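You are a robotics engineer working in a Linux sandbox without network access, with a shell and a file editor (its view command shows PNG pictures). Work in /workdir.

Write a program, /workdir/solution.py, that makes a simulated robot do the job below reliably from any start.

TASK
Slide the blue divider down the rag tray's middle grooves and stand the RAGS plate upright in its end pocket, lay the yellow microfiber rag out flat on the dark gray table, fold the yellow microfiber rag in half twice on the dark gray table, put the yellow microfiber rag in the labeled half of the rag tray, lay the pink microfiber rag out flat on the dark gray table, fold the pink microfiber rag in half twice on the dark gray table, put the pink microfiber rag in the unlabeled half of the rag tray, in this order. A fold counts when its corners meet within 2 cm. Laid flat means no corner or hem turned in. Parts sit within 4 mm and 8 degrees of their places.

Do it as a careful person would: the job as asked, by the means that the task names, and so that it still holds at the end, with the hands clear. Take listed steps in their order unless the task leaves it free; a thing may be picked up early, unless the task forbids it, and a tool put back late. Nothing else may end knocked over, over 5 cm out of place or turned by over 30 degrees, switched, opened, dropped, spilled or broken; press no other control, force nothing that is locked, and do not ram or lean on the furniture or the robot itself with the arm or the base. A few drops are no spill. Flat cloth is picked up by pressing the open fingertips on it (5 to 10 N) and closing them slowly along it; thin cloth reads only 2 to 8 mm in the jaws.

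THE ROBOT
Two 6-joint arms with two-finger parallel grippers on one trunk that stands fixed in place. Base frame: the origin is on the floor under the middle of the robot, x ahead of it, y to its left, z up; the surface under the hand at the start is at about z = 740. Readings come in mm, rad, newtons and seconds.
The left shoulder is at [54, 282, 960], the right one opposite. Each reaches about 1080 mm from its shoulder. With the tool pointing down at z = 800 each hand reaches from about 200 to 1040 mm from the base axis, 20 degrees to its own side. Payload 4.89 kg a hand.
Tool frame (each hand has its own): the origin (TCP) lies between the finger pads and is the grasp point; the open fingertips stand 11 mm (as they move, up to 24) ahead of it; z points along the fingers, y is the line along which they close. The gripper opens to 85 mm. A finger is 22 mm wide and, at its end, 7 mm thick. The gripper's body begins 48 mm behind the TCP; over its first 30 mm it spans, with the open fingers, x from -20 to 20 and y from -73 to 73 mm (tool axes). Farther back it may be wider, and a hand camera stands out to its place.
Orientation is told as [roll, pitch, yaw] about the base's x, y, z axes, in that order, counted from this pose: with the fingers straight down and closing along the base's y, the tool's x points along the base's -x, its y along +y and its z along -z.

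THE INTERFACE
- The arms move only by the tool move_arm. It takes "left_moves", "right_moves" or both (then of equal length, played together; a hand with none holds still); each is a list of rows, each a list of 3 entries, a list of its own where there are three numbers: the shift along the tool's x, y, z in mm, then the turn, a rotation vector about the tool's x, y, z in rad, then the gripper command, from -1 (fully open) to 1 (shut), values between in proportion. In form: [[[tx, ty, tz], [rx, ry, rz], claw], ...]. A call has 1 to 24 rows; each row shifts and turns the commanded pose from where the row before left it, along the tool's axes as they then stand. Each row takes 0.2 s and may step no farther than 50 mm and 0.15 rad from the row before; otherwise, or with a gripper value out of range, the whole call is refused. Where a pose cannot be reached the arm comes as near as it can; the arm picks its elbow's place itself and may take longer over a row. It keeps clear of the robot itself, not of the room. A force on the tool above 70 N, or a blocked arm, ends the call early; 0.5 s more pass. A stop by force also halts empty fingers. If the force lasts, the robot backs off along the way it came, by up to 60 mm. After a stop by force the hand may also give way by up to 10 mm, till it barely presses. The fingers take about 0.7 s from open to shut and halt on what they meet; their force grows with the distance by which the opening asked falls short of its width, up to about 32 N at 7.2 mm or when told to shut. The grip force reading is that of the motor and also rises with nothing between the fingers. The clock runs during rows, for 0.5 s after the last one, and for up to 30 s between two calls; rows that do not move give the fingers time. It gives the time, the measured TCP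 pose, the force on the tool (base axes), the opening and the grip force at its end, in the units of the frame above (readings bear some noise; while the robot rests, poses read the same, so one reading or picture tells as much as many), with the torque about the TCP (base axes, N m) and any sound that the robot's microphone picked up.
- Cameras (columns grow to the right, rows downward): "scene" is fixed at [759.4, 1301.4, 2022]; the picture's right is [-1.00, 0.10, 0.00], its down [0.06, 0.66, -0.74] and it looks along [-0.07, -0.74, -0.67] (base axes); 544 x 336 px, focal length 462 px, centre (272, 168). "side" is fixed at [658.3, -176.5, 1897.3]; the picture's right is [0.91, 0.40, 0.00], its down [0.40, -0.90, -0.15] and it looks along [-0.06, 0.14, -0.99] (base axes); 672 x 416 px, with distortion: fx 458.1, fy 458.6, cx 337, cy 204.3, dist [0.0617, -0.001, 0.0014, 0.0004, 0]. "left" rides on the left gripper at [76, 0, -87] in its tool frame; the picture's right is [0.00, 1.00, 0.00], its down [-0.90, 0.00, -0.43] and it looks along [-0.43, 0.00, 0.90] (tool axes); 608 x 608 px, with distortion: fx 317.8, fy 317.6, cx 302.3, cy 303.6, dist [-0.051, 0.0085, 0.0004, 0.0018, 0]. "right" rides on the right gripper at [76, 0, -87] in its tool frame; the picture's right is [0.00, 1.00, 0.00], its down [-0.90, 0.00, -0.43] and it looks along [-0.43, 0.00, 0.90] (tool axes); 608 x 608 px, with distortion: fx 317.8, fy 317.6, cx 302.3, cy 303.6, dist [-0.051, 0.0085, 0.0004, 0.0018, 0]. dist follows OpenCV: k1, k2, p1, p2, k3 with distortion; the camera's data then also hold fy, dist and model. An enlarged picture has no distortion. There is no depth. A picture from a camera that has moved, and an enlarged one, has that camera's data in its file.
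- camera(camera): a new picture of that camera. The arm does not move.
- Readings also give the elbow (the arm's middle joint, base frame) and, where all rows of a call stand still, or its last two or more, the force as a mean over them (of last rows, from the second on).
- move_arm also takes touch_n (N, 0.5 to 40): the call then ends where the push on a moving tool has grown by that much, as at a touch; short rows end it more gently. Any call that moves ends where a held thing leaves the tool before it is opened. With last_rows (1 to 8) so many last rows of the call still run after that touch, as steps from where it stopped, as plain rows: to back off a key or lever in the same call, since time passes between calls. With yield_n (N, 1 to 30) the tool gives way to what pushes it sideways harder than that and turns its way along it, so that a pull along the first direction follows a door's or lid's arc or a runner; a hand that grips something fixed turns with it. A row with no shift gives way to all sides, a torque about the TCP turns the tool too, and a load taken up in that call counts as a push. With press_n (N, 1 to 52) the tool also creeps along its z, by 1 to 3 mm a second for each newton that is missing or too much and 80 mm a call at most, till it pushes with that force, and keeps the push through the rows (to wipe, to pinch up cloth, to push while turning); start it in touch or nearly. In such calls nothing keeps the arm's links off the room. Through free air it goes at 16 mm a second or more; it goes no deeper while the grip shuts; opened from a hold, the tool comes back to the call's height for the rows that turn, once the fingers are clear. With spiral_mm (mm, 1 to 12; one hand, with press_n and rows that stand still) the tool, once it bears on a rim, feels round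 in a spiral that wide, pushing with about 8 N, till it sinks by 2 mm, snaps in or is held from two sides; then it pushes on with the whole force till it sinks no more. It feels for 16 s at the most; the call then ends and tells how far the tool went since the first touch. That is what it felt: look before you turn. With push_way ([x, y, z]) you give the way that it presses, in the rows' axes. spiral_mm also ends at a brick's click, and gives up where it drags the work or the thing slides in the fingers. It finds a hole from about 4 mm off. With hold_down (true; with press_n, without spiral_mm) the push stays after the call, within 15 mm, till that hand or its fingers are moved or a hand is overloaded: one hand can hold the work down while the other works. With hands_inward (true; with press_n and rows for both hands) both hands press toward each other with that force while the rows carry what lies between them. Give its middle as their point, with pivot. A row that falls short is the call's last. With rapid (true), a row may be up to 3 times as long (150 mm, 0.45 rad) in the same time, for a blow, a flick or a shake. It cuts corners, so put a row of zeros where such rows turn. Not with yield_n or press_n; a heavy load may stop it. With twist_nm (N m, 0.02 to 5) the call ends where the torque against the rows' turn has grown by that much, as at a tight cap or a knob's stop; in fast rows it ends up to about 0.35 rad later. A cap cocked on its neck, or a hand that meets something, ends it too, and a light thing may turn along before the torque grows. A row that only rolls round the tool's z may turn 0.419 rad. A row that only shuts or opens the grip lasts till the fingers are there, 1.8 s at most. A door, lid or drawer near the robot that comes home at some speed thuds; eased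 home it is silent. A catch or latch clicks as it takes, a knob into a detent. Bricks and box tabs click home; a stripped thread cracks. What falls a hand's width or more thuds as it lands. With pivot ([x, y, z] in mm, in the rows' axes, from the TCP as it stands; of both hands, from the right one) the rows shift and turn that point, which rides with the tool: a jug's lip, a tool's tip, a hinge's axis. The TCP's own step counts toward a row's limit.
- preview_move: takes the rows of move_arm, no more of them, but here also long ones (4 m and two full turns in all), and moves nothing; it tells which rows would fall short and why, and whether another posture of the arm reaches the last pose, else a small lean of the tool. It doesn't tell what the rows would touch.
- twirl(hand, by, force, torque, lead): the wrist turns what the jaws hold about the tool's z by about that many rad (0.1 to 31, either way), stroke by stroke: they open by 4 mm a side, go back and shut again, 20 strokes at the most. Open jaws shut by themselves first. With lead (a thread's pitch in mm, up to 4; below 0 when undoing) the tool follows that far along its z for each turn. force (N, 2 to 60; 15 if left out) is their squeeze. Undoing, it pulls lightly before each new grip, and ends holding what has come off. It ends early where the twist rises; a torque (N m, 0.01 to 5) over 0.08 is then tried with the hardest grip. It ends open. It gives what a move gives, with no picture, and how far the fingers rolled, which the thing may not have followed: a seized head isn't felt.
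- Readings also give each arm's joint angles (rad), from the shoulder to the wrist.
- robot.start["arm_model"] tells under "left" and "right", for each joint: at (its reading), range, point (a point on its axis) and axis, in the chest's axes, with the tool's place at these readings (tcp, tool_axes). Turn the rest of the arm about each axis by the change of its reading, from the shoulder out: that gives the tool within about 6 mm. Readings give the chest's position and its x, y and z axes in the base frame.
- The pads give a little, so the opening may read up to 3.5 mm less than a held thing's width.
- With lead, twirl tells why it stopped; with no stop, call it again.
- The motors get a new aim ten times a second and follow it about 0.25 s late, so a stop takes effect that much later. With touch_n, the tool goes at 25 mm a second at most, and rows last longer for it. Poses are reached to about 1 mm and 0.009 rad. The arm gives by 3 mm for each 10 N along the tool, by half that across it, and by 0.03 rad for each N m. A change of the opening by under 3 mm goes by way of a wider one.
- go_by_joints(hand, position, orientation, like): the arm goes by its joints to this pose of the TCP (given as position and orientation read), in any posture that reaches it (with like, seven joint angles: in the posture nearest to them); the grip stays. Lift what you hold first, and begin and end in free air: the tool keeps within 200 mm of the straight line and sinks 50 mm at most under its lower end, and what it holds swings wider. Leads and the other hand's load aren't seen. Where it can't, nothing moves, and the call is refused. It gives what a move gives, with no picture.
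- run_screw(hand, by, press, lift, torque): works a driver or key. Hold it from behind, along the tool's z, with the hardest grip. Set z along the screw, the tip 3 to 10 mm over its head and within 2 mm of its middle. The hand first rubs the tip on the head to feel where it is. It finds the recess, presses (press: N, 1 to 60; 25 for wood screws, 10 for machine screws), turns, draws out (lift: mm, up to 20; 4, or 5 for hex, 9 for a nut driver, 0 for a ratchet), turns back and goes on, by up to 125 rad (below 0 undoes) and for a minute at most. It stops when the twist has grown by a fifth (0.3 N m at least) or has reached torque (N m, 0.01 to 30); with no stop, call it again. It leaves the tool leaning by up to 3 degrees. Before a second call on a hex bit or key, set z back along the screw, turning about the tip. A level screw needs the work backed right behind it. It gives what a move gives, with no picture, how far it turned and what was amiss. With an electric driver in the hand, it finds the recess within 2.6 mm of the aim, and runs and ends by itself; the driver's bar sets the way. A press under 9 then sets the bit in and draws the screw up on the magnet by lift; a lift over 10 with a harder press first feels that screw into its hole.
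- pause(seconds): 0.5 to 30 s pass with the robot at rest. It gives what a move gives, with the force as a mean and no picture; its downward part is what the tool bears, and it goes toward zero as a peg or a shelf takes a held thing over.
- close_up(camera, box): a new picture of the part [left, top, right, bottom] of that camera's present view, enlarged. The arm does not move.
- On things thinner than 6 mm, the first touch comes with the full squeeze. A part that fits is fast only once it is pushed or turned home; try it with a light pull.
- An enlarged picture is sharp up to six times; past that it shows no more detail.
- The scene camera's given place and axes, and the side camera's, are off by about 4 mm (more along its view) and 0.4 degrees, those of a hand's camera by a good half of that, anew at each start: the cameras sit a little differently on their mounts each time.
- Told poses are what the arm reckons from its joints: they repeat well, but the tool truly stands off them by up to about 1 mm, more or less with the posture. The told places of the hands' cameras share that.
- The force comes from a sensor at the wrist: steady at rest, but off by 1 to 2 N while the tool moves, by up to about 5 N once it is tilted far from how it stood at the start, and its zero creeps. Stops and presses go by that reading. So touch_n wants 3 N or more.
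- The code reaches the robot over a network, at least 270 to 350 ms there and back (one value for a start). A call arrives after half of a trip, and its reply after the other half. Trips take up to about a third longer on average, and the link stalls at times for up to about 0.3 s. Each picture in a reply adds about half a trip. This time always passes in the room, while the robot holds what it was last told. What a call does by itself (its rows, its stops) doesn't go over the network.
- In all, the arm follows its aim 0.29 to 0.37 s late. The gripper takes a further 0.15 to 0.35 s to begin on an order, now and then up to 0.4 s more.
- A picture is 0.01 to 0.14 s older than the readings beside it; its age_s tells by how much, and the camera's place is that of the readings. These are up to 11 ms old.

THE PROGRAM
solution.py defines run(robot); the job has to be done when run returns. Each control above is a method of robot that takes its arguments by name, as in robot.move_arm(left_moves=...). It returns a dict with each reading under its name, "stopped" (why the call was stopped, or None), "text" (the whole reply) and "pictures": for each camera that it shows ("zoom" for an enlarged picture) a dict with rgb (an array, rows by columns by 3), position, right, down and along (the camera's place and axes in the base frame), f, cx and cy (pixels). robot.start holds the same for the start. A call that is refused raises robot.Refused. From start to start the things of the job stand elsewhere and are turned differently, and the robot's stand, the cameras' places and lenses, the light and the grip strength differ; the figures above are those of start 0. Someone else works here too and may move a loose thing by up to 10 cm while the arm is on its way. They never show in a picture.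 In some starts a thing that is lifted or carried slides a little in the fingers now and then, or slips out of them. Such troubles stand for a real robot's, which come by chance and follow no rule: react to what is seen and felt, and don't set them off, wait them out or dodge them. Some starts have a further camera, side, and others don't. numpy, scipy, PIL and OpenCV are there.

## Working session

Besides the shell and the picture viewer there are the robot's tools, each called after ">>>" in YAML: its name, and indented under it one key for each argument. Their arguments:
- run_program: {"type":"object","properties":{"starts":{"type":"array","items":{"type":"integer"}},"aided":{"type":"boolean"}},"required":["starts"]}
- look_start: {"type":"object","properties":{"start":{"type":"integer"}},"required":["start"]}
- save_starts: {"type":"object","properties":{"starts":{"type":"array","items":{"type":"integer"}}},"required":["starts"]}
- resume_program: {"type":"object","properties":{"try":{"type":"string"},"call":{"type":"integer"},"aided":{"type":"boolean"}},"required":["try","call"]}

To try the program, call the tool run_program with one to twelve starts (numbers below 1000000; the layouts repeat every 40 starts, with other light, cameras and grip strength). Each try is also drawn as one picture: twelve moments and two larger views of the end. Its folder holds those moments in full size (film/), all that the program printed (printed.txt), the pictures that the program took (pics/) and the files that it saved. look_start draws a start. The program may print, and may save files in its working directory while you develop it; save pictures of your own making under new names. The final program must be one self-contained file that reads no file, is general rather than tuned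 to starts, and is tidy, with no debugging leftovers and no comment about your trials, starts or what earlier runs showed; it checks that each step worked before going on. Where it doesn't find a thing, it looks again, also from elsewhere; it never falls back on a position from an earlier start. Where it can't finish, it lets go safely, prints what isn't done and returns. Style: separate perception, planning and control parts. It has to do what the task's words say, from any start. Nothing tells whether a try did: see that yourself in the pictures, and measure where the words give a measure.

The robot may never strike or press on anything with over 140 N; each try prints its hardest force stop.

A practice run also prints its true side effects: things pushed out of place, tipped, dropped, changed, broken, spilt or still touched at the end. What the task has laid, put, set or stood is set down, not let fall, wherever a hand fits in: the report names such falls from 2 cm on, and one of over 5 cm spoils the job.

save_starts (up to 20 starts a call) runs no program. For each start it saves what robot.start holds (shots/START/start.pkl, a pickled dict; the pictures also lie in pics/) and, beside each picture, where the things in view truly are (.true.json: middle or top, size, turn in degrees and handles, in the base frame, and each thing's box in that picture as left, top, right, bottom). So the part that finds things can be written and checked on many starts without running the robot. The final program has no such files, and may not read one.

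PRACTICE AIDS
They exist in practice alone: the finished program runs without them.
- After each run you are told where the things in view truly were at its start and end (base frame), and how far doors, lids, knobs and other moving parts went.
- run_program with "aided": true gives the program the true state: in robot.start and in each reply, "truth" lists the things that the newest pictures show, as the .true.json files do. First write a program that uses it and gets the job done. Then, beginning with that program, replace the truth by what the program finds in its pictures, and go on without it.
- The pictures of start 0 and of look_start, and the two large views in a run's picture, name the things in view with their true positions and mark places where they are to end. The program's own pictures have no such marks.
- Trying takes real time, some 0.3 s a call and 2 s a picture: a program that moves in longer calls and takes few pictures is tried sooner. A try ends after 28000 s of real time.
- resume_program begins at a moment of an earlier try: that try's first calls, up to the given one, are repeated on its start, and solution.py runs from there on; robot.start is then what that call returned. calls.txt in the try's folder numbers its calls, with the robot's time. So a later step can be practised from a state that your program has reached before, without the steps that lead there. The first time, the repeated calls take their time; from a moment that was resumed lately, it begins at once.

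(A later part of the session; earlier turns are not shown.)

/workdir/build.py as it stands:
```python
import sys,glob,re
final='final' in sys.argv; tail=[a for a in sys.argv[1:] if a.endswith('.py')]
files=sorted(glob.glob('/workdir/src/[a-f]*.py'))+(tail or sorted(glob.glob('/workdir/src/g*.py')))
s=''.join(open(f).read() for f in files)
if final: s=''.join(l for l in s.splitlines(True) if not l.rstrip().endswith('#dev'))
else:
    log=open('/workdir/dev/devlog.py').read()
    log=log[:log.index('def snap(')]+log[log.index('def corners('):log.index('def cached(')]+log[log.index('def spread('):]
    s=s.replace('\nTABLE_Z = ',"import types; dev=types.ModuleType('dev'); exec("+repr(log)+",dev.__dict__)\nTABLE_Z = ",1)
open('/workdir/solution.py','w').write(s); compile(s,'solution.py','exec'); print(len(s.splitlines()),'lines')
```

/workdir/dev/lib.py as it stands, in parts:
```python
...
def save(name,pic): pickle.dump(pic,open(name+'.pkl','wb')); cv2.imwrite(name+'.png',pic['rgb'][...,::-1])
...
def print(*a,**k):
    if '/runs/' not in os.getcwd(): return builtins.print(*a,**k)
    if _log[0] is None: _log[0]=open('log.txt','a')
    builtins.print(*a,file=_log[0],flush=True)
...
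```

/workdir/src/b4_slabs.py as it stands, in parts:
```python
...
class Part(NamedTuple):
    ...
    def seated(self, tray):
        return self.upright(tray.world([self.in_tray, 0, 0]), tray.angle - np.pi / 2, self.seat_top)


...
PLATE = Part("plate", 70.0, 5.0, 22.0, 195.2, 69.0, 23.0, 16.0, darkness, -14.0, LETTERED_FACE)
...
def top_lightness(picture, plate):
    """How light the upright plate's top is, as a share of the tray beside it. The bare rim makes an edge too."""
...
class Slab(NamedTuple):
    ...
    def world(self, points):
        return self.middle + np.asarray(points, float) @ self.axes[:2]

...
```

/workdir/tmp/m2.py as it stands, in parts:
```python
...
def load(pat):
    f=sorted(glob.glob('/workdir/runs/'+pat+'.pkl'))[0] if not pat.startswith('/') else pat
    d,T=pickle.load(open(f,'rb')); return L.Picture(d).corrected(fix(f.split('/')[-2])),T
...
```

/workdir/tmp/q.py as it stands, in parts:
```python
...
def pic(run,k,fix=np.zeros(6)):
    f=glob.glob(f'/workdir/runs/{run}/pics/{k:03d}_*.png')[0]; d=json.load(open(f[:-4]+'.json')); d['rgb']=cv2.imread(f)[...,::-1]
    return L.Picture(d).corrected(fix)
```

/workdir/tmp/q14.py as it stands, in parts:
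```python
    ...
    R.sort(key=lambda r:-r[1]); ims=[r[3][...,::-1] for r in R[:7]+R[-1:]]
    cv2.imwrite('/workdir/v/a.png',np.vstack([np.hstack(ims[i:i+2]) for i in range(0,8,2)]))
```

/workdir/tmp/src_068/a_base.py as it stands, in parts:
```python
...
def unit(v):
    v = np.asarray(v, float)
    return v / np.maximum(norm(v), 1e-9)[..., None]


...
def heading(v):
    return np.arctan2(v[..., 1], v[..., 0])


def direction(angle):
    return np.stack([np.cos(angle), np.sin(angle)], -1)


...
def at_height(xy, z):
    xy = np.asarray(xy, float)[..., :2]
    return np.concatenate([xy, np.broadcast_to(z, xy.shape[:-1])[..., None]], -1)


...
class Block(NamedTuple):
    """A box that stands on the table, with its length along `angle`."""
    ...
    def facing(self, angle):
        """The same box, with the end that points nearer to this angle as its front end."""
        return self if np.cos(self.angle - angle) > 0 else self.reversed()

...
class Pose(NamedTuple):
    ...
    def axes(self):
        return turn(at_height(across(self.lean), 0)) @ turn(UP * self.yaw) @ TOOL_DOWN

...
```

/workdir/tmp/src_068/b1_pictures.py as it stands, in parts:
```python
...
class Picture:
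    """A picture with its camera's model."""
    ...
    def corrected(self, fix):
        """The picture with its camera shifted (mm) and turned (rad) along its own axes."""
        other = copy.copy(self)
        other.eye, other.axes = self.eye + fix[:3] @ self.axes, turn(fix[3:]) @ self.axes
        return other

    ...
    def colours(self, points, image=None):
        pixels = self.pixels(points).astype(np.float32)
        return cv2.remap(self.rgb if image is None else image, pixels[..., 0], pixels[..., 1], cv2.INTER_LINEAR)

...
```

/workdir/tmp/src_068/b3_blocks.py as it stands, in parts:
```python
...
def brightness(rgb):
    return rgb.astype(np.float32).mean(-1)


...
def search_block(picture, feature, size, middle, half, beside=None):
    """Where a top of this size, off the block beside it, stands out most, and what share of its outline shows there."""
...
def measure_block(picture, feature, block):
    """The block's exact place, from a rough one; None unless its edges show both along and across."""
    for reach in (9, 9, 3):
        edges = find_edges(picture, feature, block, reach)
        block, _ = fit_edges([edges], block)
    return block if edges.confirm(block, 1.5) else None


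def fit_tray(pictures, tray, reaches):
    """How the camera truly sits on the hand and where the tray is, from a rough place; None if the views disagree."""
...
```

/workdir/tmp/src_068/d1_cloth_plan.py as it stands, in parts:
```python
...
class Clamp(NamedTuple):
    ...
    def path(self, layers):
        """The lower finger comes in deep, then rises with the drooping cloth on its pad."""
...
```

```bash
cd /workdir; ls; grep -n "top_lightness" -r src | head; sed -n '/def top_lightness/,/^def /p' src/b4_slabs.py; cat tmp/q12.py; cat tmp/q15.py
```

```text
build.py
dev
mont.py
pics
runs
shots
solution.py
src
start0
summ.py
tmp
v
src/f0_part_ctl.py:224:        if seen is None or (part is PLATE and top_lightness(picture, seen) > 0.65):
src/b4_slabs.py:73:def top_lightness(picture, plate):
def top_lightness(picture, plate):
    """How light the upright plate's top is, as a share of the tray beside it. The bare rim makes an edge too."""
    def light(alongs):
        points = [[[side * along, aside, plate.size[2]] for along in alongs for side in (1, -1)] for aside in (0, 1, 2, 3)]
        return np.median(brightness(picture.colours(plate.world(points))))

    return light(range(0, 28, 2)) / light(range(48, 70, 2))


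def offset_in_hand(picture, part, pose):
from q import *
import pickle, multiprocessing as mp
def go(job):
    name,p=job
    p=L.Picture(pickle.load(open(p,'rb'))[0]) if isinstance(p,str) else pic(*p)
    tool=p.axes[2]*0.903-p.axes[1]*0.43; way=L.unit(-(p.axes[2]-tool*(p.axes[2]@tool))[:2])
    top=p.eye+tool*197-L.at_height(way*76,0)
    import re
    d='/workdir/runs/070_start73' if name=='73bad' else os.path.dirname(job[1])
    x=np.array(re.findall(r'-?\d+\.\d*',[l for l in open(d+'/log.txt') if l.startswith('fix')][-1]),float); x[3:]=np.radians(x[3:]/10)
    p=p.corrected(x); c=[]
    for sl in (0,0.3,-0.3):
        a=L.heading(way)+sl; S=L.PLATE.seated(L.Block(top[:2]-L.direction(a)*195.2,a,L.TRAY_SIZE)); seen=L.measure_block(p,L.darkness,S)
        if seen and abs(seen.angle-S.angle)<0.05: return name,round(float(L.top_lightness(p,seen)),2),sl
    return name,None
if __name__=='__main__':
    jobs=[('73bad',('069_start73',79))]
    for d in sorted(glob.glob('/workdir/runs/0[567]*')):
        fs=sorted(glob.glob(d+'/*.pkl'),key=lambda f:int(os.path.basename(f).split('_')[0]))
        jobs+=[(d[-11:].replace('start',''),g) for f,g in zip(fs,fs[1:]) if 'righted' in f and 'seated' in g]
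    with mp.Pool(2) as p: R=p.map(go,jobs)
    print(R[:2],len(R),sum(r[1] is None for r in R)); print(sorted([r for r in R if r[1] is not None],key=lambda r:-r[1])[:14])
from q import *
import re
x=np.array(re.findall(r'-?\d+\.\d*',[l for l in open('/workdir/runs/070_start73/log.txt') if l.startswith('fix')][-1]),float); x[3:]=np.radians(x[3:]/10)
p=pic('069_start73',76,x); t,sc=L.search_block(p,L.brightness,L.TRAY_SIZE,np.array([660,-475.]),320)
tray=L.fit_tray([p],t.facing(0.12),(40,15,6))[1]; print(tray)
p=pic('069_start73',79,x); t2=L.measure_block(p,L.brightness,tray); print('re-measured',t2)
for T in (tray,t2 or tray):
    s=L.PLATE.seated(T); seen=L.measure_block(p,L.darkness,s); print(seen and (L.turned(seen.middle-s.middle,-s.angle),seen.angle-s.angle), L.top_lightness(p,seen))
    for reach in (9,9,3):
        e=L.find_edges(p,L.darkness,s,reach); print('  ',[(k,(e.sides==k).sum(),np.median(e.offsets(L.PLATE.seated(T))[e.sides==k]).round(1)) for k in set(e.sides)]); s,_=L.fit_edges([e],s)
```

```bash
cd /workdir; sed -n '/def is_seated/,/^    def /p' src/f0_part_ctl.py; grep -n "is_seated" -r src; cat src/g_job.py
```

```text
    def is_seated(self):
        """Seen from the side, against the tray's white floor, the top edge tells both place and height."""
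        scene, part = self.scene, self.part
        seated = part.seated(scene.tray)
        views = [viewpoint("right", seated.world([0, 0, seated.size[2]]), 110, scene.tray.angle + np.pi + slew)
                 for slew in (0, 0.3, -0.3, 0.6, -0.6)]
        view = max(views, key=lambda pose: (within_reach("right", pose), clear_of([scene.table.wall], "right", pose)))
        picture = self.arms.look_from("right", view)
        scene.tray = measure_block(picture, brightness, scene.tray) or scene.tray
        seated = part.seated(scene.tray)
        seen = measure_block(picture, part.feature, seated)
        dev.keep('seated'); dev.result(part.name, 'seen', seen and (turned(seen.middle - seated.middle, -seated.angle), round(np.degrees(seen.angle - seated.angle), 1)))  #dev
        if seen is None or (part is PLATE and top_lightness(picture, seen) > 0.65):
            return False
        along, outward = turned(seen.middle - seated.middle, -seated.angle)
        return abs(along) < 8 and -3 < outward < 4.5 and abs(seen.angle - seated.angle) < 0.05

    def put_down(self):
src/f0_part_ctl.py:212:    def is_seated(self):
src/f0_part_ctl.py:244:            if self.is_seated():
src/f0_part_ctl.py:266:        if not self.is_seated():


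# ---------------------------------------------------------------- the job

def prepare_for_rags(arms, scene):
    retried(scene.choose_work_places)
    pink = ClothWork(arms, scene, "pink")
    retried(pink.park)
    yellow = ClothWork(arms, scene, "yellow")
    if not retried(lambda _: yellow.part_from(pink)):
        raise Trouble("the rags are caught in each other and don't come apart with a light pull")


def run(robot):
    robot = dev.Spy(robot)  #dev
    arms = Arms(robot)
    scene = Scene(arms)
    todo = [
        ("find the tray and the holder", lambda: retried(scene.survey)),
        ("slide the divider down the tray's grooves", PartWork(arms, scene, DIVIDER).fit),
        ("stand the plate in the tray's pocket", PartWork(arms, scene, PLATE).fit),
        ("put back what was drawn nearer", lambda: retried(scene.put_back)),
        ("make room on the table", lambda: prepare_for_rags(arms, scene)),
        ("flatten, fold and stow the yellow rag", lambda: ClothWork(arms, scene, "yellow").put_away(labeled=True)),
        ("flatten, fold and stow the pink rag", lambda: ClothWork(arms, scene, "pink").put_away(labeled=False)),
        ("put back what was pushed aside", lambda: retried(scene.put_back)),
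    ]
    if dev.opt.get('parts'): todo = todo[:4]  #dev
    try:
        while todo:
            todo[0][1]()
            todo.pop(0)
        print("The job is done.")
    except Exception as trouble:
        import traceback; isinstance(trouble, Trouble) or print(traceback.format_exc())  #dev
        dev.result('TROUBLE', trouble); dev.note('TROUBLE', trouble)  #dev
        print(f"Stopped: {trouble}.\nNot done: " + "; ".join(name for name, _ in todo) + ".")
    try:
        retried(lambda _: arms.go({}), 2)
    except (Trouble, robot.Refused) as trouble:
        print(f"The hands are not back at rest: {trouble}.")
    dev.result('end', arms.reading['clock'])  #dev
```

```bash
cd /workdir/tmp; cat > q16.py <<'E'
from q import *
import pickle, multiprocessing as mp, re
from PIL import Image
def prof(p,s):
    # brightness profile across the plate, on the plane of its top; relative to rim beside
    out=[]
    for aside in range(-24,8,2):
        pts=[[side*a,aside,s.size[2]] for a in range(0,28,2) for side in (1,-1)]
        out.append(np.median(L.brightness(p.colours(s.world(pts)))))
    ref=np.median(L.brightness(p.colours(s.world([[side*a,k,s.size[2]] for a in range(48,70,2) for side in (1,-1) for k in (0,1,2,3)]))))
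    return (np.array(out)/ref*100).round().astype(int)
def go(job):
    name,p=job
    p=L.Picture(pickle.load(open(p,'rb'))[0]) if isinstance(p,str) else pic(*p)
    tool=p.axes[2]*0.903-p.axes[1]*0.43; way=L.unit(-(p.axes[2]-tool*(p.axes[2]@tool))[:2])
    top=p.eye+tool*197-L.at_height(way*76,0)
    d='/workdir/runs/070_start73' if name=='73bad' else os.path.dirname(job[1])
    x=np.array(re.findall(r'-?\d+\.\d*',[l for l in open(d+'/log.txt') if l.startswith('fix')][-1]),float); x[3:]=np.radians(x[3:]/10)
    p=p.corrected(x)
    for sl in (0,0.3,-0.3):
        a=L.heading(way)+sl; S=L.PLATE.seated(L.Block(top[:2]-L.direction(a)*195.2,a,L.TRAY_SIZE)); seen=L.measure_block(p,L.darkness,S)
        if seen and abs(seen.angle-S.angle)<0.05: return name,prof(p,seen),p.rgb[200:500,150:450] 
    return name,None,None
if __name__=='__main__':
    x=np.array(re.findall(r'-?\d+\.\d*',[l for l in open('/workdir/runs/070_start73/log.txt') if l.startswith('fix')][-1]),float); x[3:]=np.radians(x[3:]/10)
    p=pic('069_start73',76,x); t,sc=L.search_block(p,L.brightness,L.TRAY_SIZE,np.array([660,-475.]),320)
    tray=L.fit_tray([p],t.facing(0.12),(40,15,6))[1]
    p=pic('069_start73',79,x); T=L.measure_block(p,L.brightness,tray) or tray
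    s=L.PLATE.seated(T); seen=L.measure_block(p,L.darkness,s)
    print('BAD',prof(p,seen)); ims=[p.rgb[200:500,150:450]]
    jobs=[]
    for d in sorted(glob.glob('/workdir/runs/0[567]*')):
        fs=sorted(glob.glob(d+'/*.pkl'),key=lambda f:int(os.path.basename(f).split('_')[0]))
        jobs+=[(d[-11:].replace('start',''),g) for f,g in zip(fs,fs[1:]) if 'righted' in f and 'seated' in g]
    with mp.Pool(2) as pool: R=pool.map(go,jobs)
    for r in R:
        print(r[0],r[1])
    ims+=[r[2] for r in R if r[2] is not None][::7][:5]
    Image.fromarray(np.vstack([np.hstack(ims[:3]),np.hstack(ims[3:6])]).astype(np.uint8)).resize((1350,900)).save('/workdir/v/a.png')
E
timeout 200 python3 q16.py
```

```text
BAD [153 147 143 138 137  39  32  34  29  37  39  35  27  30  97  89]
50_243 [106 106 102 100  98  97  96  95  93  91  89  43  28  21  20  44]
51_163 [104 101 100  99  97  95  95  94  92  91  88  43  29  20  17  45]
51_176 [121 118 116 115 114 113 112 111 109 106 106  44  32  23  24  31]
51_202 [131 129 128 126 124 123 120 114 111 109 111  33  26  21  18  19]
51_204 [138 135 132 130 126 125 122 117 113 110 108  43  28  19  18  28]
51_245 [121 120 118 115 113 110 108 103 100  97  97  40  29  18  16  16]
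51_247 [118 117 116 114 111 109 107 103 100  96  91  37  25  19  17  28]
51_253 [105 104 102 102 101  99  98  97  95  92  87  38  29  16  14  26]
52_241 [97 95 94 92 88 85 82 79 76 74 72 28 24 20 21 29]
52_243 [109 108 105 102 101 100  99  98  96  95  92  46  30  22  22  46]
053_20 [130 127 124 121 118 116 112 110 109 106 105  16  23  17  16  18]
053_21 [114 112 111 108 107 105 104 102  97  95  94  41  27  17  15  23]
053_22 [113 109 106 104 102  98  96  91  89  85  84  22  23  20  21  25]
053_23 [109 106 104 102  98  96  94  92  88  84  86  26  22  15  18  23]
053_24 [101 102 104 105 104 103 100  96  91  87  86  17  27  15  17  18]
053_25 [99 96 95 91 90 88 85 81 78 75 71 32 21 18 19 37]
053_26 [124 122 120 116 110 105 102  99  93  86  81  31  27  22  23  58]
053_27 [104 104 104 103 102 102 100  98  94  92  90  35  28  18  16  22]
053_28 [112 111 107 102  97  93  92  91  89  89  89  46  38  25  20  38]
053_29 [97 96 96 95 94 94 94 93 92 91 90 40 29 21 18 42]
62_219 [106 104 101 100  97  96  94  93  91  85  81  30  23  19  18  22]
63_255 [105 103  99  97  97  95  93  91  90  86  85  35  32  16  17  23]
064_60 [125 124 122 119 116 113 111 109 106 104  99  42  26  18  16  37]
064_61 [110 109 107 105 102 100  99  96  92  90  89  41  27  15  12  30]
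064_62 [110 108 106 104 101  97  94  92  87  83  80  39  26  21  20  32]
064_63 [115 111 109 108 104 103 102  97  95  92  87  31  26  20  19  24]
064_64 [107 108 108 109 109 107 102  96  91  86  83  36  29  23  20  31]
064_65 [108 106 105 100  99  96  94  92  90  86  87  26  27  22  24  27]
064_66 [125 126 125 122 120 115 109 103 100  95  90  40  28  24  23  36]
064_67 [112 109 108 108 107 106 104 101 100  98  99  44  30  19  15  32]
064_68 [117 115 112 108 102  99  96  95  93  93  92  47  41  25  21  26]
064_69 [90 89 89 88 86 86 85 85 85 85 83 36 26 18 17 39]
65_107 [102 101 100 101  99  99  97  94  93  90  89  35  31  14  12  20]
065_67 [109 105 106 106 104 103 102  99  97  95  94  43  30  17  14  29]
070_73 [132 130 127 125 121 119 115 112 108 102  99  32  27  19  16  22]
```

View /workdir/v/a.png

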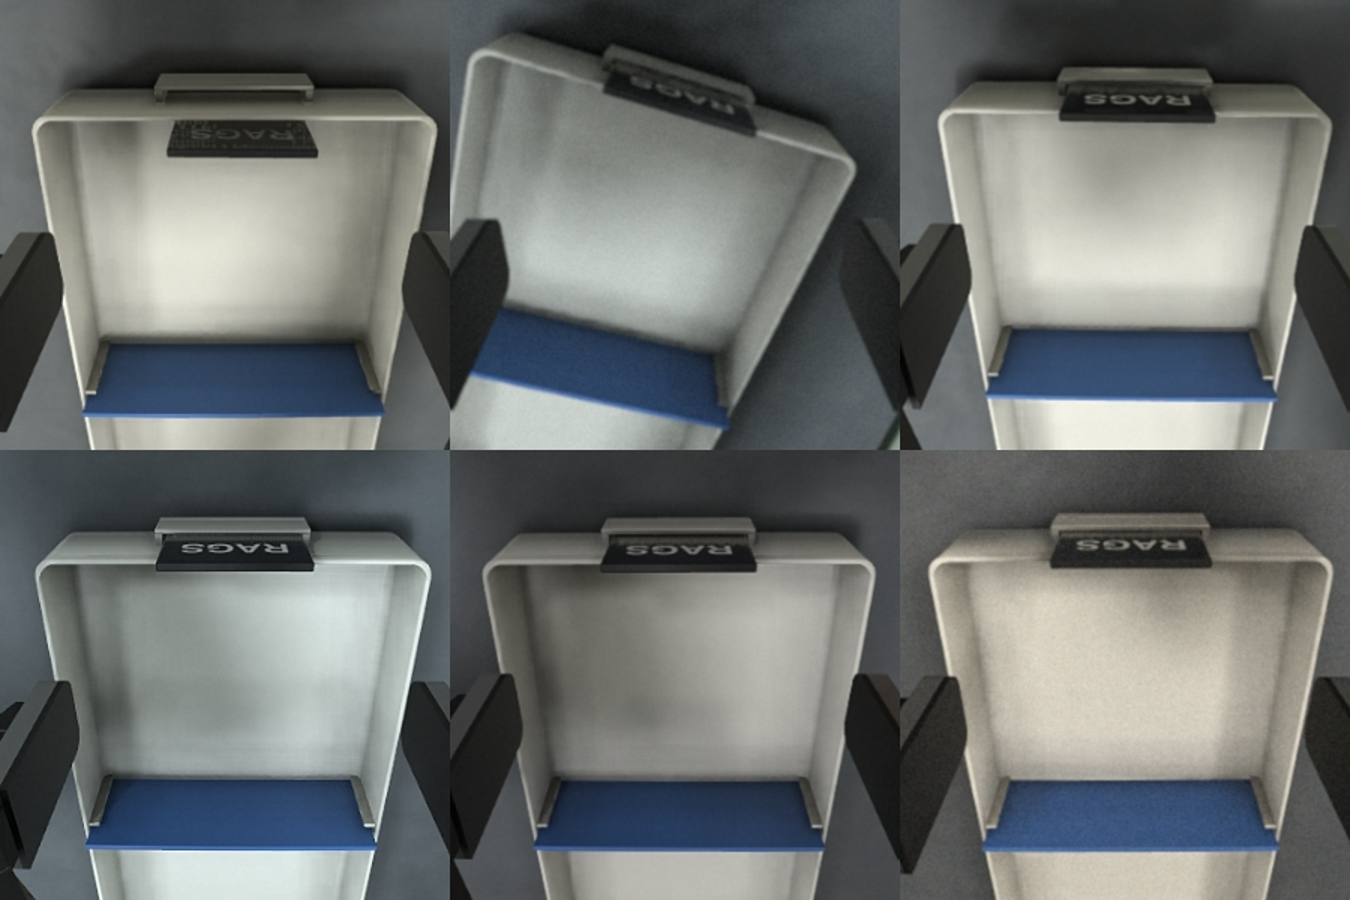

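```bash
cd /workdir/src; cat > ../tmp/e104.py <<'E'
from ed import *
s=open('b4_slabs.py').read()
a=s.index('def top_lightness'); b=s.index('def offset_in_hand')
s=s[:a]+'''def stands_free(picture, plate):
    """Whether the upright plate's top is dark and the tray behind it light. The bare rim makes an edge too."""
    def light(alongs, asides):
        points = [[side * along, aside, plate.size[2]] for along in alongs for side in (1, -1) for aside in asides]
        return np.median(brightness(picture.colours(plate.world(points))))

    beside = light(range(48, 70, 2), range(4))
    return light(range(0, 28, 2), range(4)) < 0.65 * beside and light(range(0, 28, 2), range(-12, -5)) > 0.52 * beside


'''+s[b:]
open('b4_slabs.py','w').write(s)
s=open('f0_part_ctl.py').read()
s=s.replace("(part is PLATE and top_lightness(picture, seen) > 0.65)","(part is PLATE and not stands_free(picture, seen))")
open('f0_part_ctl.py','w').write(s)
E
PYTHONPATH=../tmp python3 ../tmp/e104.py; cd ..; python3 build.py; cd tmp; sed -i 's/round(float(L.top_lightness(p,seen)),2)/int(not L.stands_free(p,seen))/' q12.py; sed -i 's/L.top_lightness/L.stands_free/' q15.py; python3 q12.py; python3 q15.py; sed -n 1,290p ../src/f0_part_ctl.py
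```

```text
2515 lines
[('73bad', 1, 0.3), ('50_243', 0, -0.3)] 36 0
[('73bad', 1, 0.3), ('50_243', 0, -0.3), ('51_163', 0, -0.3), ('51_176', 0, 0), ('51_202', 0, 0), ('51_204', 0, 0), ('51_245', 0, 0), ('51_247', 0, 0), ('51_253', 0, 0), ('52_241', 0, 0), ('52_243', 0, -0.3), ('053_20', 0, 0), ('053_21', 0, 0), ('053_22', 0, 0)]
Block(middle=array([ 662.99, -472.9 ]), angle=np.float64(0.1184700388003627), size=array([384. , 196. ,  48.5]))
re-measured None
(array([-3.19, -0.44]), np.float64(-0.007624288337459761)) False
   [(np.int64(0), np.int64(50), np.float64(-3.6)), (np.int64(2), np.int64(43), np.float64(-8.7)), (np.int64(3), np.int64(49), np.float64(0.3))]
   [(np.int64(0), np.int64(50), np.float64(-3.2)), (np.int64(3), np.int64(50), np.float64(0.4))]
   [(np.int64(0), np.int64(50), np.float64(-3.2)), (np.int64(3), np.int64(43), np.float64(0.5))]
(array([-3.19, -0.44]), np.float64(-0.007624288337459761)) False
   [(np.int64(0), np.int64(50), np.float64(-3.6)), (np.int64(2), np.int64(43), np.float64(-8.7)), (np.int64(3), np.int64(49), np.float64(0.3))]
   [(np.int64(0), np.int64(50), np.float64(-3.2)), (np.int64(3), np.int64(50), np.float64(0.4))]
   [(np.int64(0), np.int64(50), np.float64(-3.2)), (np.int64(3), np.int64(43), np.float64(0.5))]


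# ---------------------------------------------------------------- control: the flat parts

CARRY_Z = 885.0
NUDGES = ((0, 0), (0, 0), (0, 0), (0, 0.7), (0, -0.7), (0.8, 0), (-0.8, 0))


class PartWork:
    """The right hand's work of taking a part from the holder to its place on the tray."""

    def __init__(self, arms, scene, part):
        self.arms, self.scene, self.part = arms, scene, part
        self.flip = self.offset = 0.0
        self.last_place = None
        self.nudges = itertools.cycle(NUDGES)

    def draw_nearer(self):
        """Shifts the tray and the holder, if the upright hand doesn't get at the part's places in them."""
        scene, part = self.scene, self.part
        for _ in range(4):
            tray, holder = scene.tray, scene.holder
            for_tray = reach_shift(grip_pose(part, part.seated(tray)).raised(50), tray, holder, scene.table)
            for_holder = reach_shift(grip_pose(part, part.standing(holder)).raised(30), holder, tray, scene.table)
            dev.note('nearer', for_tray, for_holder)  #dev
            if for_tray is not None:
                scene.drag("tray", for_tray)
            elif for_holder is not None:
                scene.drag("holder", for_holder)
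            else:
                return
        raise Trouble("the tray or the holder stays out of reach")

    def holds(self):
        return "right" in self.arms.loaded and self.arms.width("right") > self.arms.asked["right"] + 1

    def holds_by_top(self):
        return self.holds() and abs(self.arms.width("right") - self.part.thickness) < 2.5

    def grip(self, path, middle):
        """Takes open fingers along the path over the top edge of the part, and lifts it. False if they miss it."""
        arms, grip = self.arms, path[-1].but(opening=0.0)
        arms.go({"right": path[0]})
        arms.must({"right": path[1:]}, touch_n=8)
        arms.must({"right": [grip.but(opening=min(10, path[-1].opening)), grip.but(rows=2)]})
        arms.loaded.add("right")
        if not self.holds_by_top():
            dev.result('MISS', self.part.name)  #dev
            self.let_go()
            return False
        self.offset = (middle[:2] - arms.pose("right").point[:2]) @ grip.axes[:2, 0]
        arms.look("right"); dev.keep('gripped'); dev.note('offset', round(self.offset, 2))  #dev
        arms.must({"right": [grip.raised(28).but(rows=4), aloft("right", grip, CARRY_Z)]}, speed=150)
        return True

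    def take_from_holder(self):
        """Takes the part from its slot in the holder. False if it isn't there."""
        scene, part = self.scene, self.part
        for attempt in range(3):
            if attempt:
                scene.find_holder()
            self.draw_nearer()
            expected = part.standing(scene.holder)
            yaw = expected.angle + plan_flips(part, expected, part.seated(scene.tray))[0]
            over = expected.world([0, 0, expected.size[2]]) - at_height(direction(yaw) * (part.length - 70) / 2, 0)
            standing = measure_standing(self.arms.look_from("right", overhead("right", over, 110, yaw)), part, expected)
            dev.keep('see_' + part.name); dev.note('standing', standing and (standing.middle, round(np.degrees(standing.angle), 2), standing.middle - expected.middle))  #dev
            if standing:
                flip, self.flip = plan_flips(part, standing, part.seated(scene.tray))
                grip = grip_pose(part, standing, flip).but(opening=26, rows=8)
                if self.grip([aloft("right", grip, grip.point[2] + part.grip + 12), grip], standing.middle):
                    return True
        return False

    def take_fallen(self, near):
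        """Takes the part from wherever it has got to, most likely near this place."""
        scene, part = self.scene, self.part
        other = DIVIDER.seated(scene.tray) if part is PLATE else PLATE.standing(scene.holder)
        blocks = [*tray_walls(scene.tray), scene.holder, other, scene.table.wall]
        self.flip = plan_flips(part, part.seated(scene.tray), part.seated(scene.tray))[1]
        for _ in range(4):
            slab = scene.find_part(part, near)
            near = self.last_place = slab.middle
            if part is DIVIDER:
                slab = top_first(slab, scene.holder)
            righting, pinch = plan_righting(part, slab, blocks), plan_pinch(part, slab, blocks)
            if righting:
                if self.grip(righting, slab.middle):
                    return
            elif pinch:
                return self.take_lying(slab, pinch)
            else:
                self.arms.rub({"right": plan_freeing(part, slab, blocks, scene.table)}, 40, 5)
        raise Trouble(f"the fallen {part.name} can't be freed")

    def pinch_up(self, slab, pinch):
        """Lifts a lying part by its long edges, with a light squeeze from which it doesn't spring."""
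        arms = self.arms
        arms.go({"right": pinch.pose(slab, -60)})
        arms.must({"right": [pinch.pose(slab, -14)]})
        arms.move({"right": [pinch.pose(slab, 9, rows=10)]}, touch_n=4)
        depth = (slab.middle - arms.pose("right").tips) @ slab.axes[2]
        shut = pinch.pose(slab, depth, PART_HEIGHT).but(opening=PART_HEIGHT - 3)
        arms.must({"right": [shut.but(rows=6), shut.but(rows=3)]})
        dev.result('pinch', round(depth, 1), (slab.axes[:, 2] * 10).round(), arms.width("right"), arms.reading['right_grasp_force'])  #dev
        arms.loaded.add("right")
        arms.must({"right": [shut.raised(15).but(rows=3), aloft("right", shut, CARRY_Z)]}, speed=120)
        return shut.opening

    def take_lying(self, slab, pinch):
        """Lays the part with its top edge out over the table's edge, and grips it by that."""
        arms, scene, part = self.arms, self.scene, self.part
        rags = [hull(scene.find_rag(colour)) for colour in RAG_COLOURS]
        goal, path = plan_edge_grip(part, pinch, scene.table.front, scene.blocks, rags)
        laid = pinch.pose(goal, part.thickness, PART_HEIGHT).but(opening=self.pinch_up(slab, pinch))
        arms.go({"right": aloft("right", laid, CARRY_Z, AHEAD * 90)})
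        if abs(arms.width("right") - PART_HEIGHT) > 1.7:
            raise Trouble(f"the {part.name} has slipped in the fingers")
        arms.must({"right": [laid.raised(60)]}, speed=120)
        self.lower(laid.raised(15), laid.raised(-4))
        self.let_go()
        arms.go({"right": path[0]})
        arms.look("right"); dev.keep('edge_' + part.name)  #dev
        arms.move({"right": path[1:]}, speed=120)
        arms.loaded.add("right")
        arms.look("right"); dev.keep('edged_' + part.name)  #dev
        arms.must({"right": [aloft("right", path[-1].raised(20), 0, AHEAD * 60),
                             aloft("right", path[-1].but(lean=UPRIGHT), CARRY_Z, AHEAD * 100)]}, speed=120)
        self.offset = 0.0

    def lower(self, start, goal):
        """Lowers the part slowly till it touches. Returns by how much it stays above the goal."""
        self.arms.must({"right": [start]})
        self.arms.move({"right": [goal.but(rows=int(norm(goal.point - start.point) / 1.8))]}, touch_n=3.5)
        if not self.holds():
            raise Trouble(f"the {self.part.name} has slipped out of the fingers")
        now = self.arms.pose("right"); dev.note('  ended', ((now.point - goal.point) @ goal.axes * 10).round(), round(wrap(now.yaw - goal.yaw) * 1e3), now.lean * 1e3, self.arms.reading['right_moment'])  #dev
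        return self.arms.pose("right").point[2] - goal.point[2]

    def insert(self, seat):
        """Lowers the part into its place. False if it catches on the way."""
        start = seat.raised(64 + PART_HEIGHT - self.part.seat_top)
        if self.part is PLATE:
            over, dipped, righting = corner_first(seat)
            if self.lower(over, dipped) > 2:
                return False
            self.arms.must({"right": righting})
            self.arms.look("right"); dev.keep('righted'); dev.result('righted', self.arms.force("right"))  #dev
            start = righting[-1].but()
        for _ in range(3):
            short = self.lower(start, seat.raised(-6)) - 6
            dev.result(self.part.name, 'short', round(short, 1))  #dev
            if short < self.part.catch:
                return True
            path = feeling_path(seat.raised(short))
            self.arms.must({"right": path})
            dev.result('felt', self.arms.force("right"))  #dev
            start = path[-1].but()
        return False

    def let_go(self):
        """The fingers first open by so little that the part settles between them."""
        pose, width = self.arms.aim("right"), max(self.arms.width("right"), self.part.thickness)
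        self.arms.loaded.clear()
        self.last_place = pose.point
        loose = pose.but(opening=width + 3.5)
        self.arms.move({"right": [loose, loose.but(rows=5), pose.but(opening=width + 19, rows=4)]})
        self.arms.rise(["right"], 50)

    def lower_into_tray(self):
        """Lowers the part onto the tray's floor. Returns the pose in which the hand grips a part that stands there."""
        part, tray = self.part, self.scene.tray
        standing = part.upright(tray.world([0 if part is DIVIDER else 95, 0, 0]), tray.angle, 3 + PART_HEIGHT)
        pose = grip_pose(part, standing, plan_flips(part, standing, standing)[0])
        self.arms.go({"right": aloft("right", pose, CARRY_Z)})
        self.lower(pose.raised(36), pose.raised(-36))
        return pose

    def grip_anew(self):
        """Lets the part stand on the tray's floor between loosened fingers, till they have it square by its middle."""
        arms, part = self.arms, self.part
        for _ in range(3):
            grip = self.lower_into_tray()
            grip = grip.but(point=grip.point + grip.axes[:, 0] * self.offset)
            loose = arms.aim("right").but(opening=part.thickness + 3.5)
            arms.move({"right": [loose, loose.but(rows=5)]})
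            arms.move({"right": [grip.but(opening=loose.opening, rows=5), grip.but(rows=4)]})
            arms.must({"right": [grip.raised(30).but(rows=4)]})
            if not self.holds_by_top():
                raise Trouble(f"the {part.name} has slipped out of the fingers")
            self.offset = offset_in_hand(arms.look("right"), part, arms.pose("right"))
            dev.keep('anew_' + part.name); dev.result('anew', round(self.offset, 1), dev.in_hand(arms, part))  #dev
            if abs(self.offset) < 3:
                return

    def aim(self):
        """Holds the part over its place and measures the tray. Returns the pose in which the part is seated."""
        arms, scene, part = self.arms, self.scene, self.part
        for _ in range(4):
            seated = part.seated(scene.tray)
            inward = -direction(scene.tray.angle) * (0 if part is DIVIDER else 18)
            picture = arms.look_from("right", aloft("right", grip_pose(part, seated, self.flip), CARRY_Z, inward))
            tray = measure_block(picture, brightness, scene.tray)
            dev.keep('hover'); dev.note('tray', tray and (tray.middle - scene.tray.middle, round(np.degrees(tray.angle - scene.tray.angle), 2)))  #dev
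            if tray and norm(part.seated(tray).middle - seated.middle) < 6:
                scene.tray = tray
                seat = grip_pose(part, part.seated(tray), self.flip)
                return seat.but(point=seat.point - seat.axes[:, 0] * self.offset)
            scene.find_tray()
        raise Trouble("the tray can't be measured")

    def is_seated(self):
        """Seen from the side, against the tray's white floor, the top edge tells both place and height."""
        scene, part = self.scene, self.part
        seated = part.seated(scene.tray)
        views = [viewpoint("right", seated.world([0, 0, seated.size[2]]), 110, scene.tray.angle + np.pi + slew)
                 for slew in (0, 0.3, -0.3, 0.6, -0.6)]
        view = max(views, key=lambda pose: (within_reach("right", pose), clear_of([scene.table.wall], "right", pose)))
        picture = self.arms.look_from("right", view)
        scene.tray = measure_block(picture, brightness, scene.tray) or scene.tray
        seated = part.seated(scene.tray)
        seen = measure_block(picture, part.feature, seated)
        dev.keep('seated'); dev.result(part.name, 'seen', seen and (turned(seen.middle - seated.middle, -seated.angle), round(np.degrees(seen.angle - seated.angle), 1)))  #dev
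        if seen is None or (part is PLATE and not stands_free(picture, seen)):
            return False
        along, outward = turned(seen.middle - seated.middle, -seated.angle)
        return abs(along) < 8 and -3 < outward < 4.5 and abs(seen.angle - seated.angle) < 0.05

    def put_down(self):
        """Leaves in the tray what the hand may still hold."""
        if self.holds():
            self.lower_into_tray()
            self.let_go()
        self.arms.loaded.clear()

    def take_again(self):
        """After trouble, gets a true hold of the part, wherever it is. False if it sits in its place after all."""
        if self.arms.loaded or self.last_place is None:
            self.last_place = self.arms.pose("right").point
        if not self.holds_by_top():
            self.put_down()
        self.scene.find_tray()
        if not self.holds():
            if self.is_seated():
                return False
            near = self.last_place
            if not self.take_from_holder():
                self.take_fallen(near)
        self.grip_anew()
        return True

    def install(self, attempt):
        arms, part = self.arms, self.part
        if attempt:
            if not self.take_again():
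                return
        elif not self.take_from_holder():
            raise Trouble(f"the {part.name} is not in its holder")
        if not attempt: dev.mishap(self)  #dev
        seat = self.aim()
        if not self.insert(seat.but(point=seat.point + seat.axes[:, :2] @ next(self.nudges))):
            arms.look("right"); dev.keep('stuck')  #dev
            arms.must({"right": [aloft("right", seat, CARRY_Z)]}, speed=100)
            raise Trouble(f"the {part.name} catches on an edge")
        self.let_go()
        if not self.is_seated():
            raise Trouble(f"the {part.name} doesn't sit in its place")

    def fit(self):
        try:
            retried(self.install, 12)
        finally:
            self.put_down()
```

```bash
cd /workdir; python3 build.py final; python3 dev/lint.py; cp solution.py tmp/final_071.py; rm -rf tmp/src_071; cp -r src tmp/src_071; grep -n "dev\.\|#dev\|open(" solution.py | head; python3 -c "
import ast;ast.parse(open('solution.py').read())
import random
r=random.SystemRandom(); lay=r.sample(range(40),10); s=[l+40*r.randrange(10,200) for l in lay]; print(s,[x%40 for x in s])"; tail -32 solution.py
```

```text
2464 lines
undefined {}
unused []
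attrs set()
[2271, 7697, 7810, 1974, 5877, 6769, 4338, 3442, 4114, 4900] [31, 17, 10, 14, 37, 9, 18, 2, 34, 20]
    retried(scene.choose_work_places)
    pink = ClothWork(arms, scene, "pink")
    retried(pink.park)
    yellow = ClothWork(arms, scene, "yellow")
    if not retried(lambda _: yellow.part_from(pink)):
        raise Trouble("the rags are caught in each other and don't come apart with a light pull")


def run(robot):
    arms = Arms(robot)
    scene = Scene(arms)
    todo = [
        ("find the tray and the holder", lambda: retried(scene.survey)),
        ("slide the divider down the tray's grooves", PartWork(arms, scene, DIVIDER).fit),
        ("stand the plate in the tray's pocket", PartWork(arms, scene, PLATE).fit),
        ("put back what was drawn nearer", lambda: retried(scene.put_back)),
        ("make room on the table", lambda: prepare_for_rags(arms, scene)),
        ("flatten, fold and stow the yellow rag", lambda: ClothWork(arms, scene, "yellow").put_away(labeled=True)),
        ("flatten, fold and stow the pink rag", lambda: ClothWork(arms, scene, "pink").put_away(labeled=False)),
        ("put back what was pushed aside", lambda: retried(scene.put_back)),
    ]
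    try:
        while todo:
            todo[0][1]()
            todo.pop(0)
        print("The job is done.")
    except Exception as trouble:
        print(f"Stopped: {trouble}.\nNot done: " + "; ".join(name for name, _ in todo) + ".")
    try:
        retried(lambda _: arms.go({}), 2)
    except (Trouble, robot.Refused) as trouble:
        print(f"The hands are not back at rest: {trouble}.")
```

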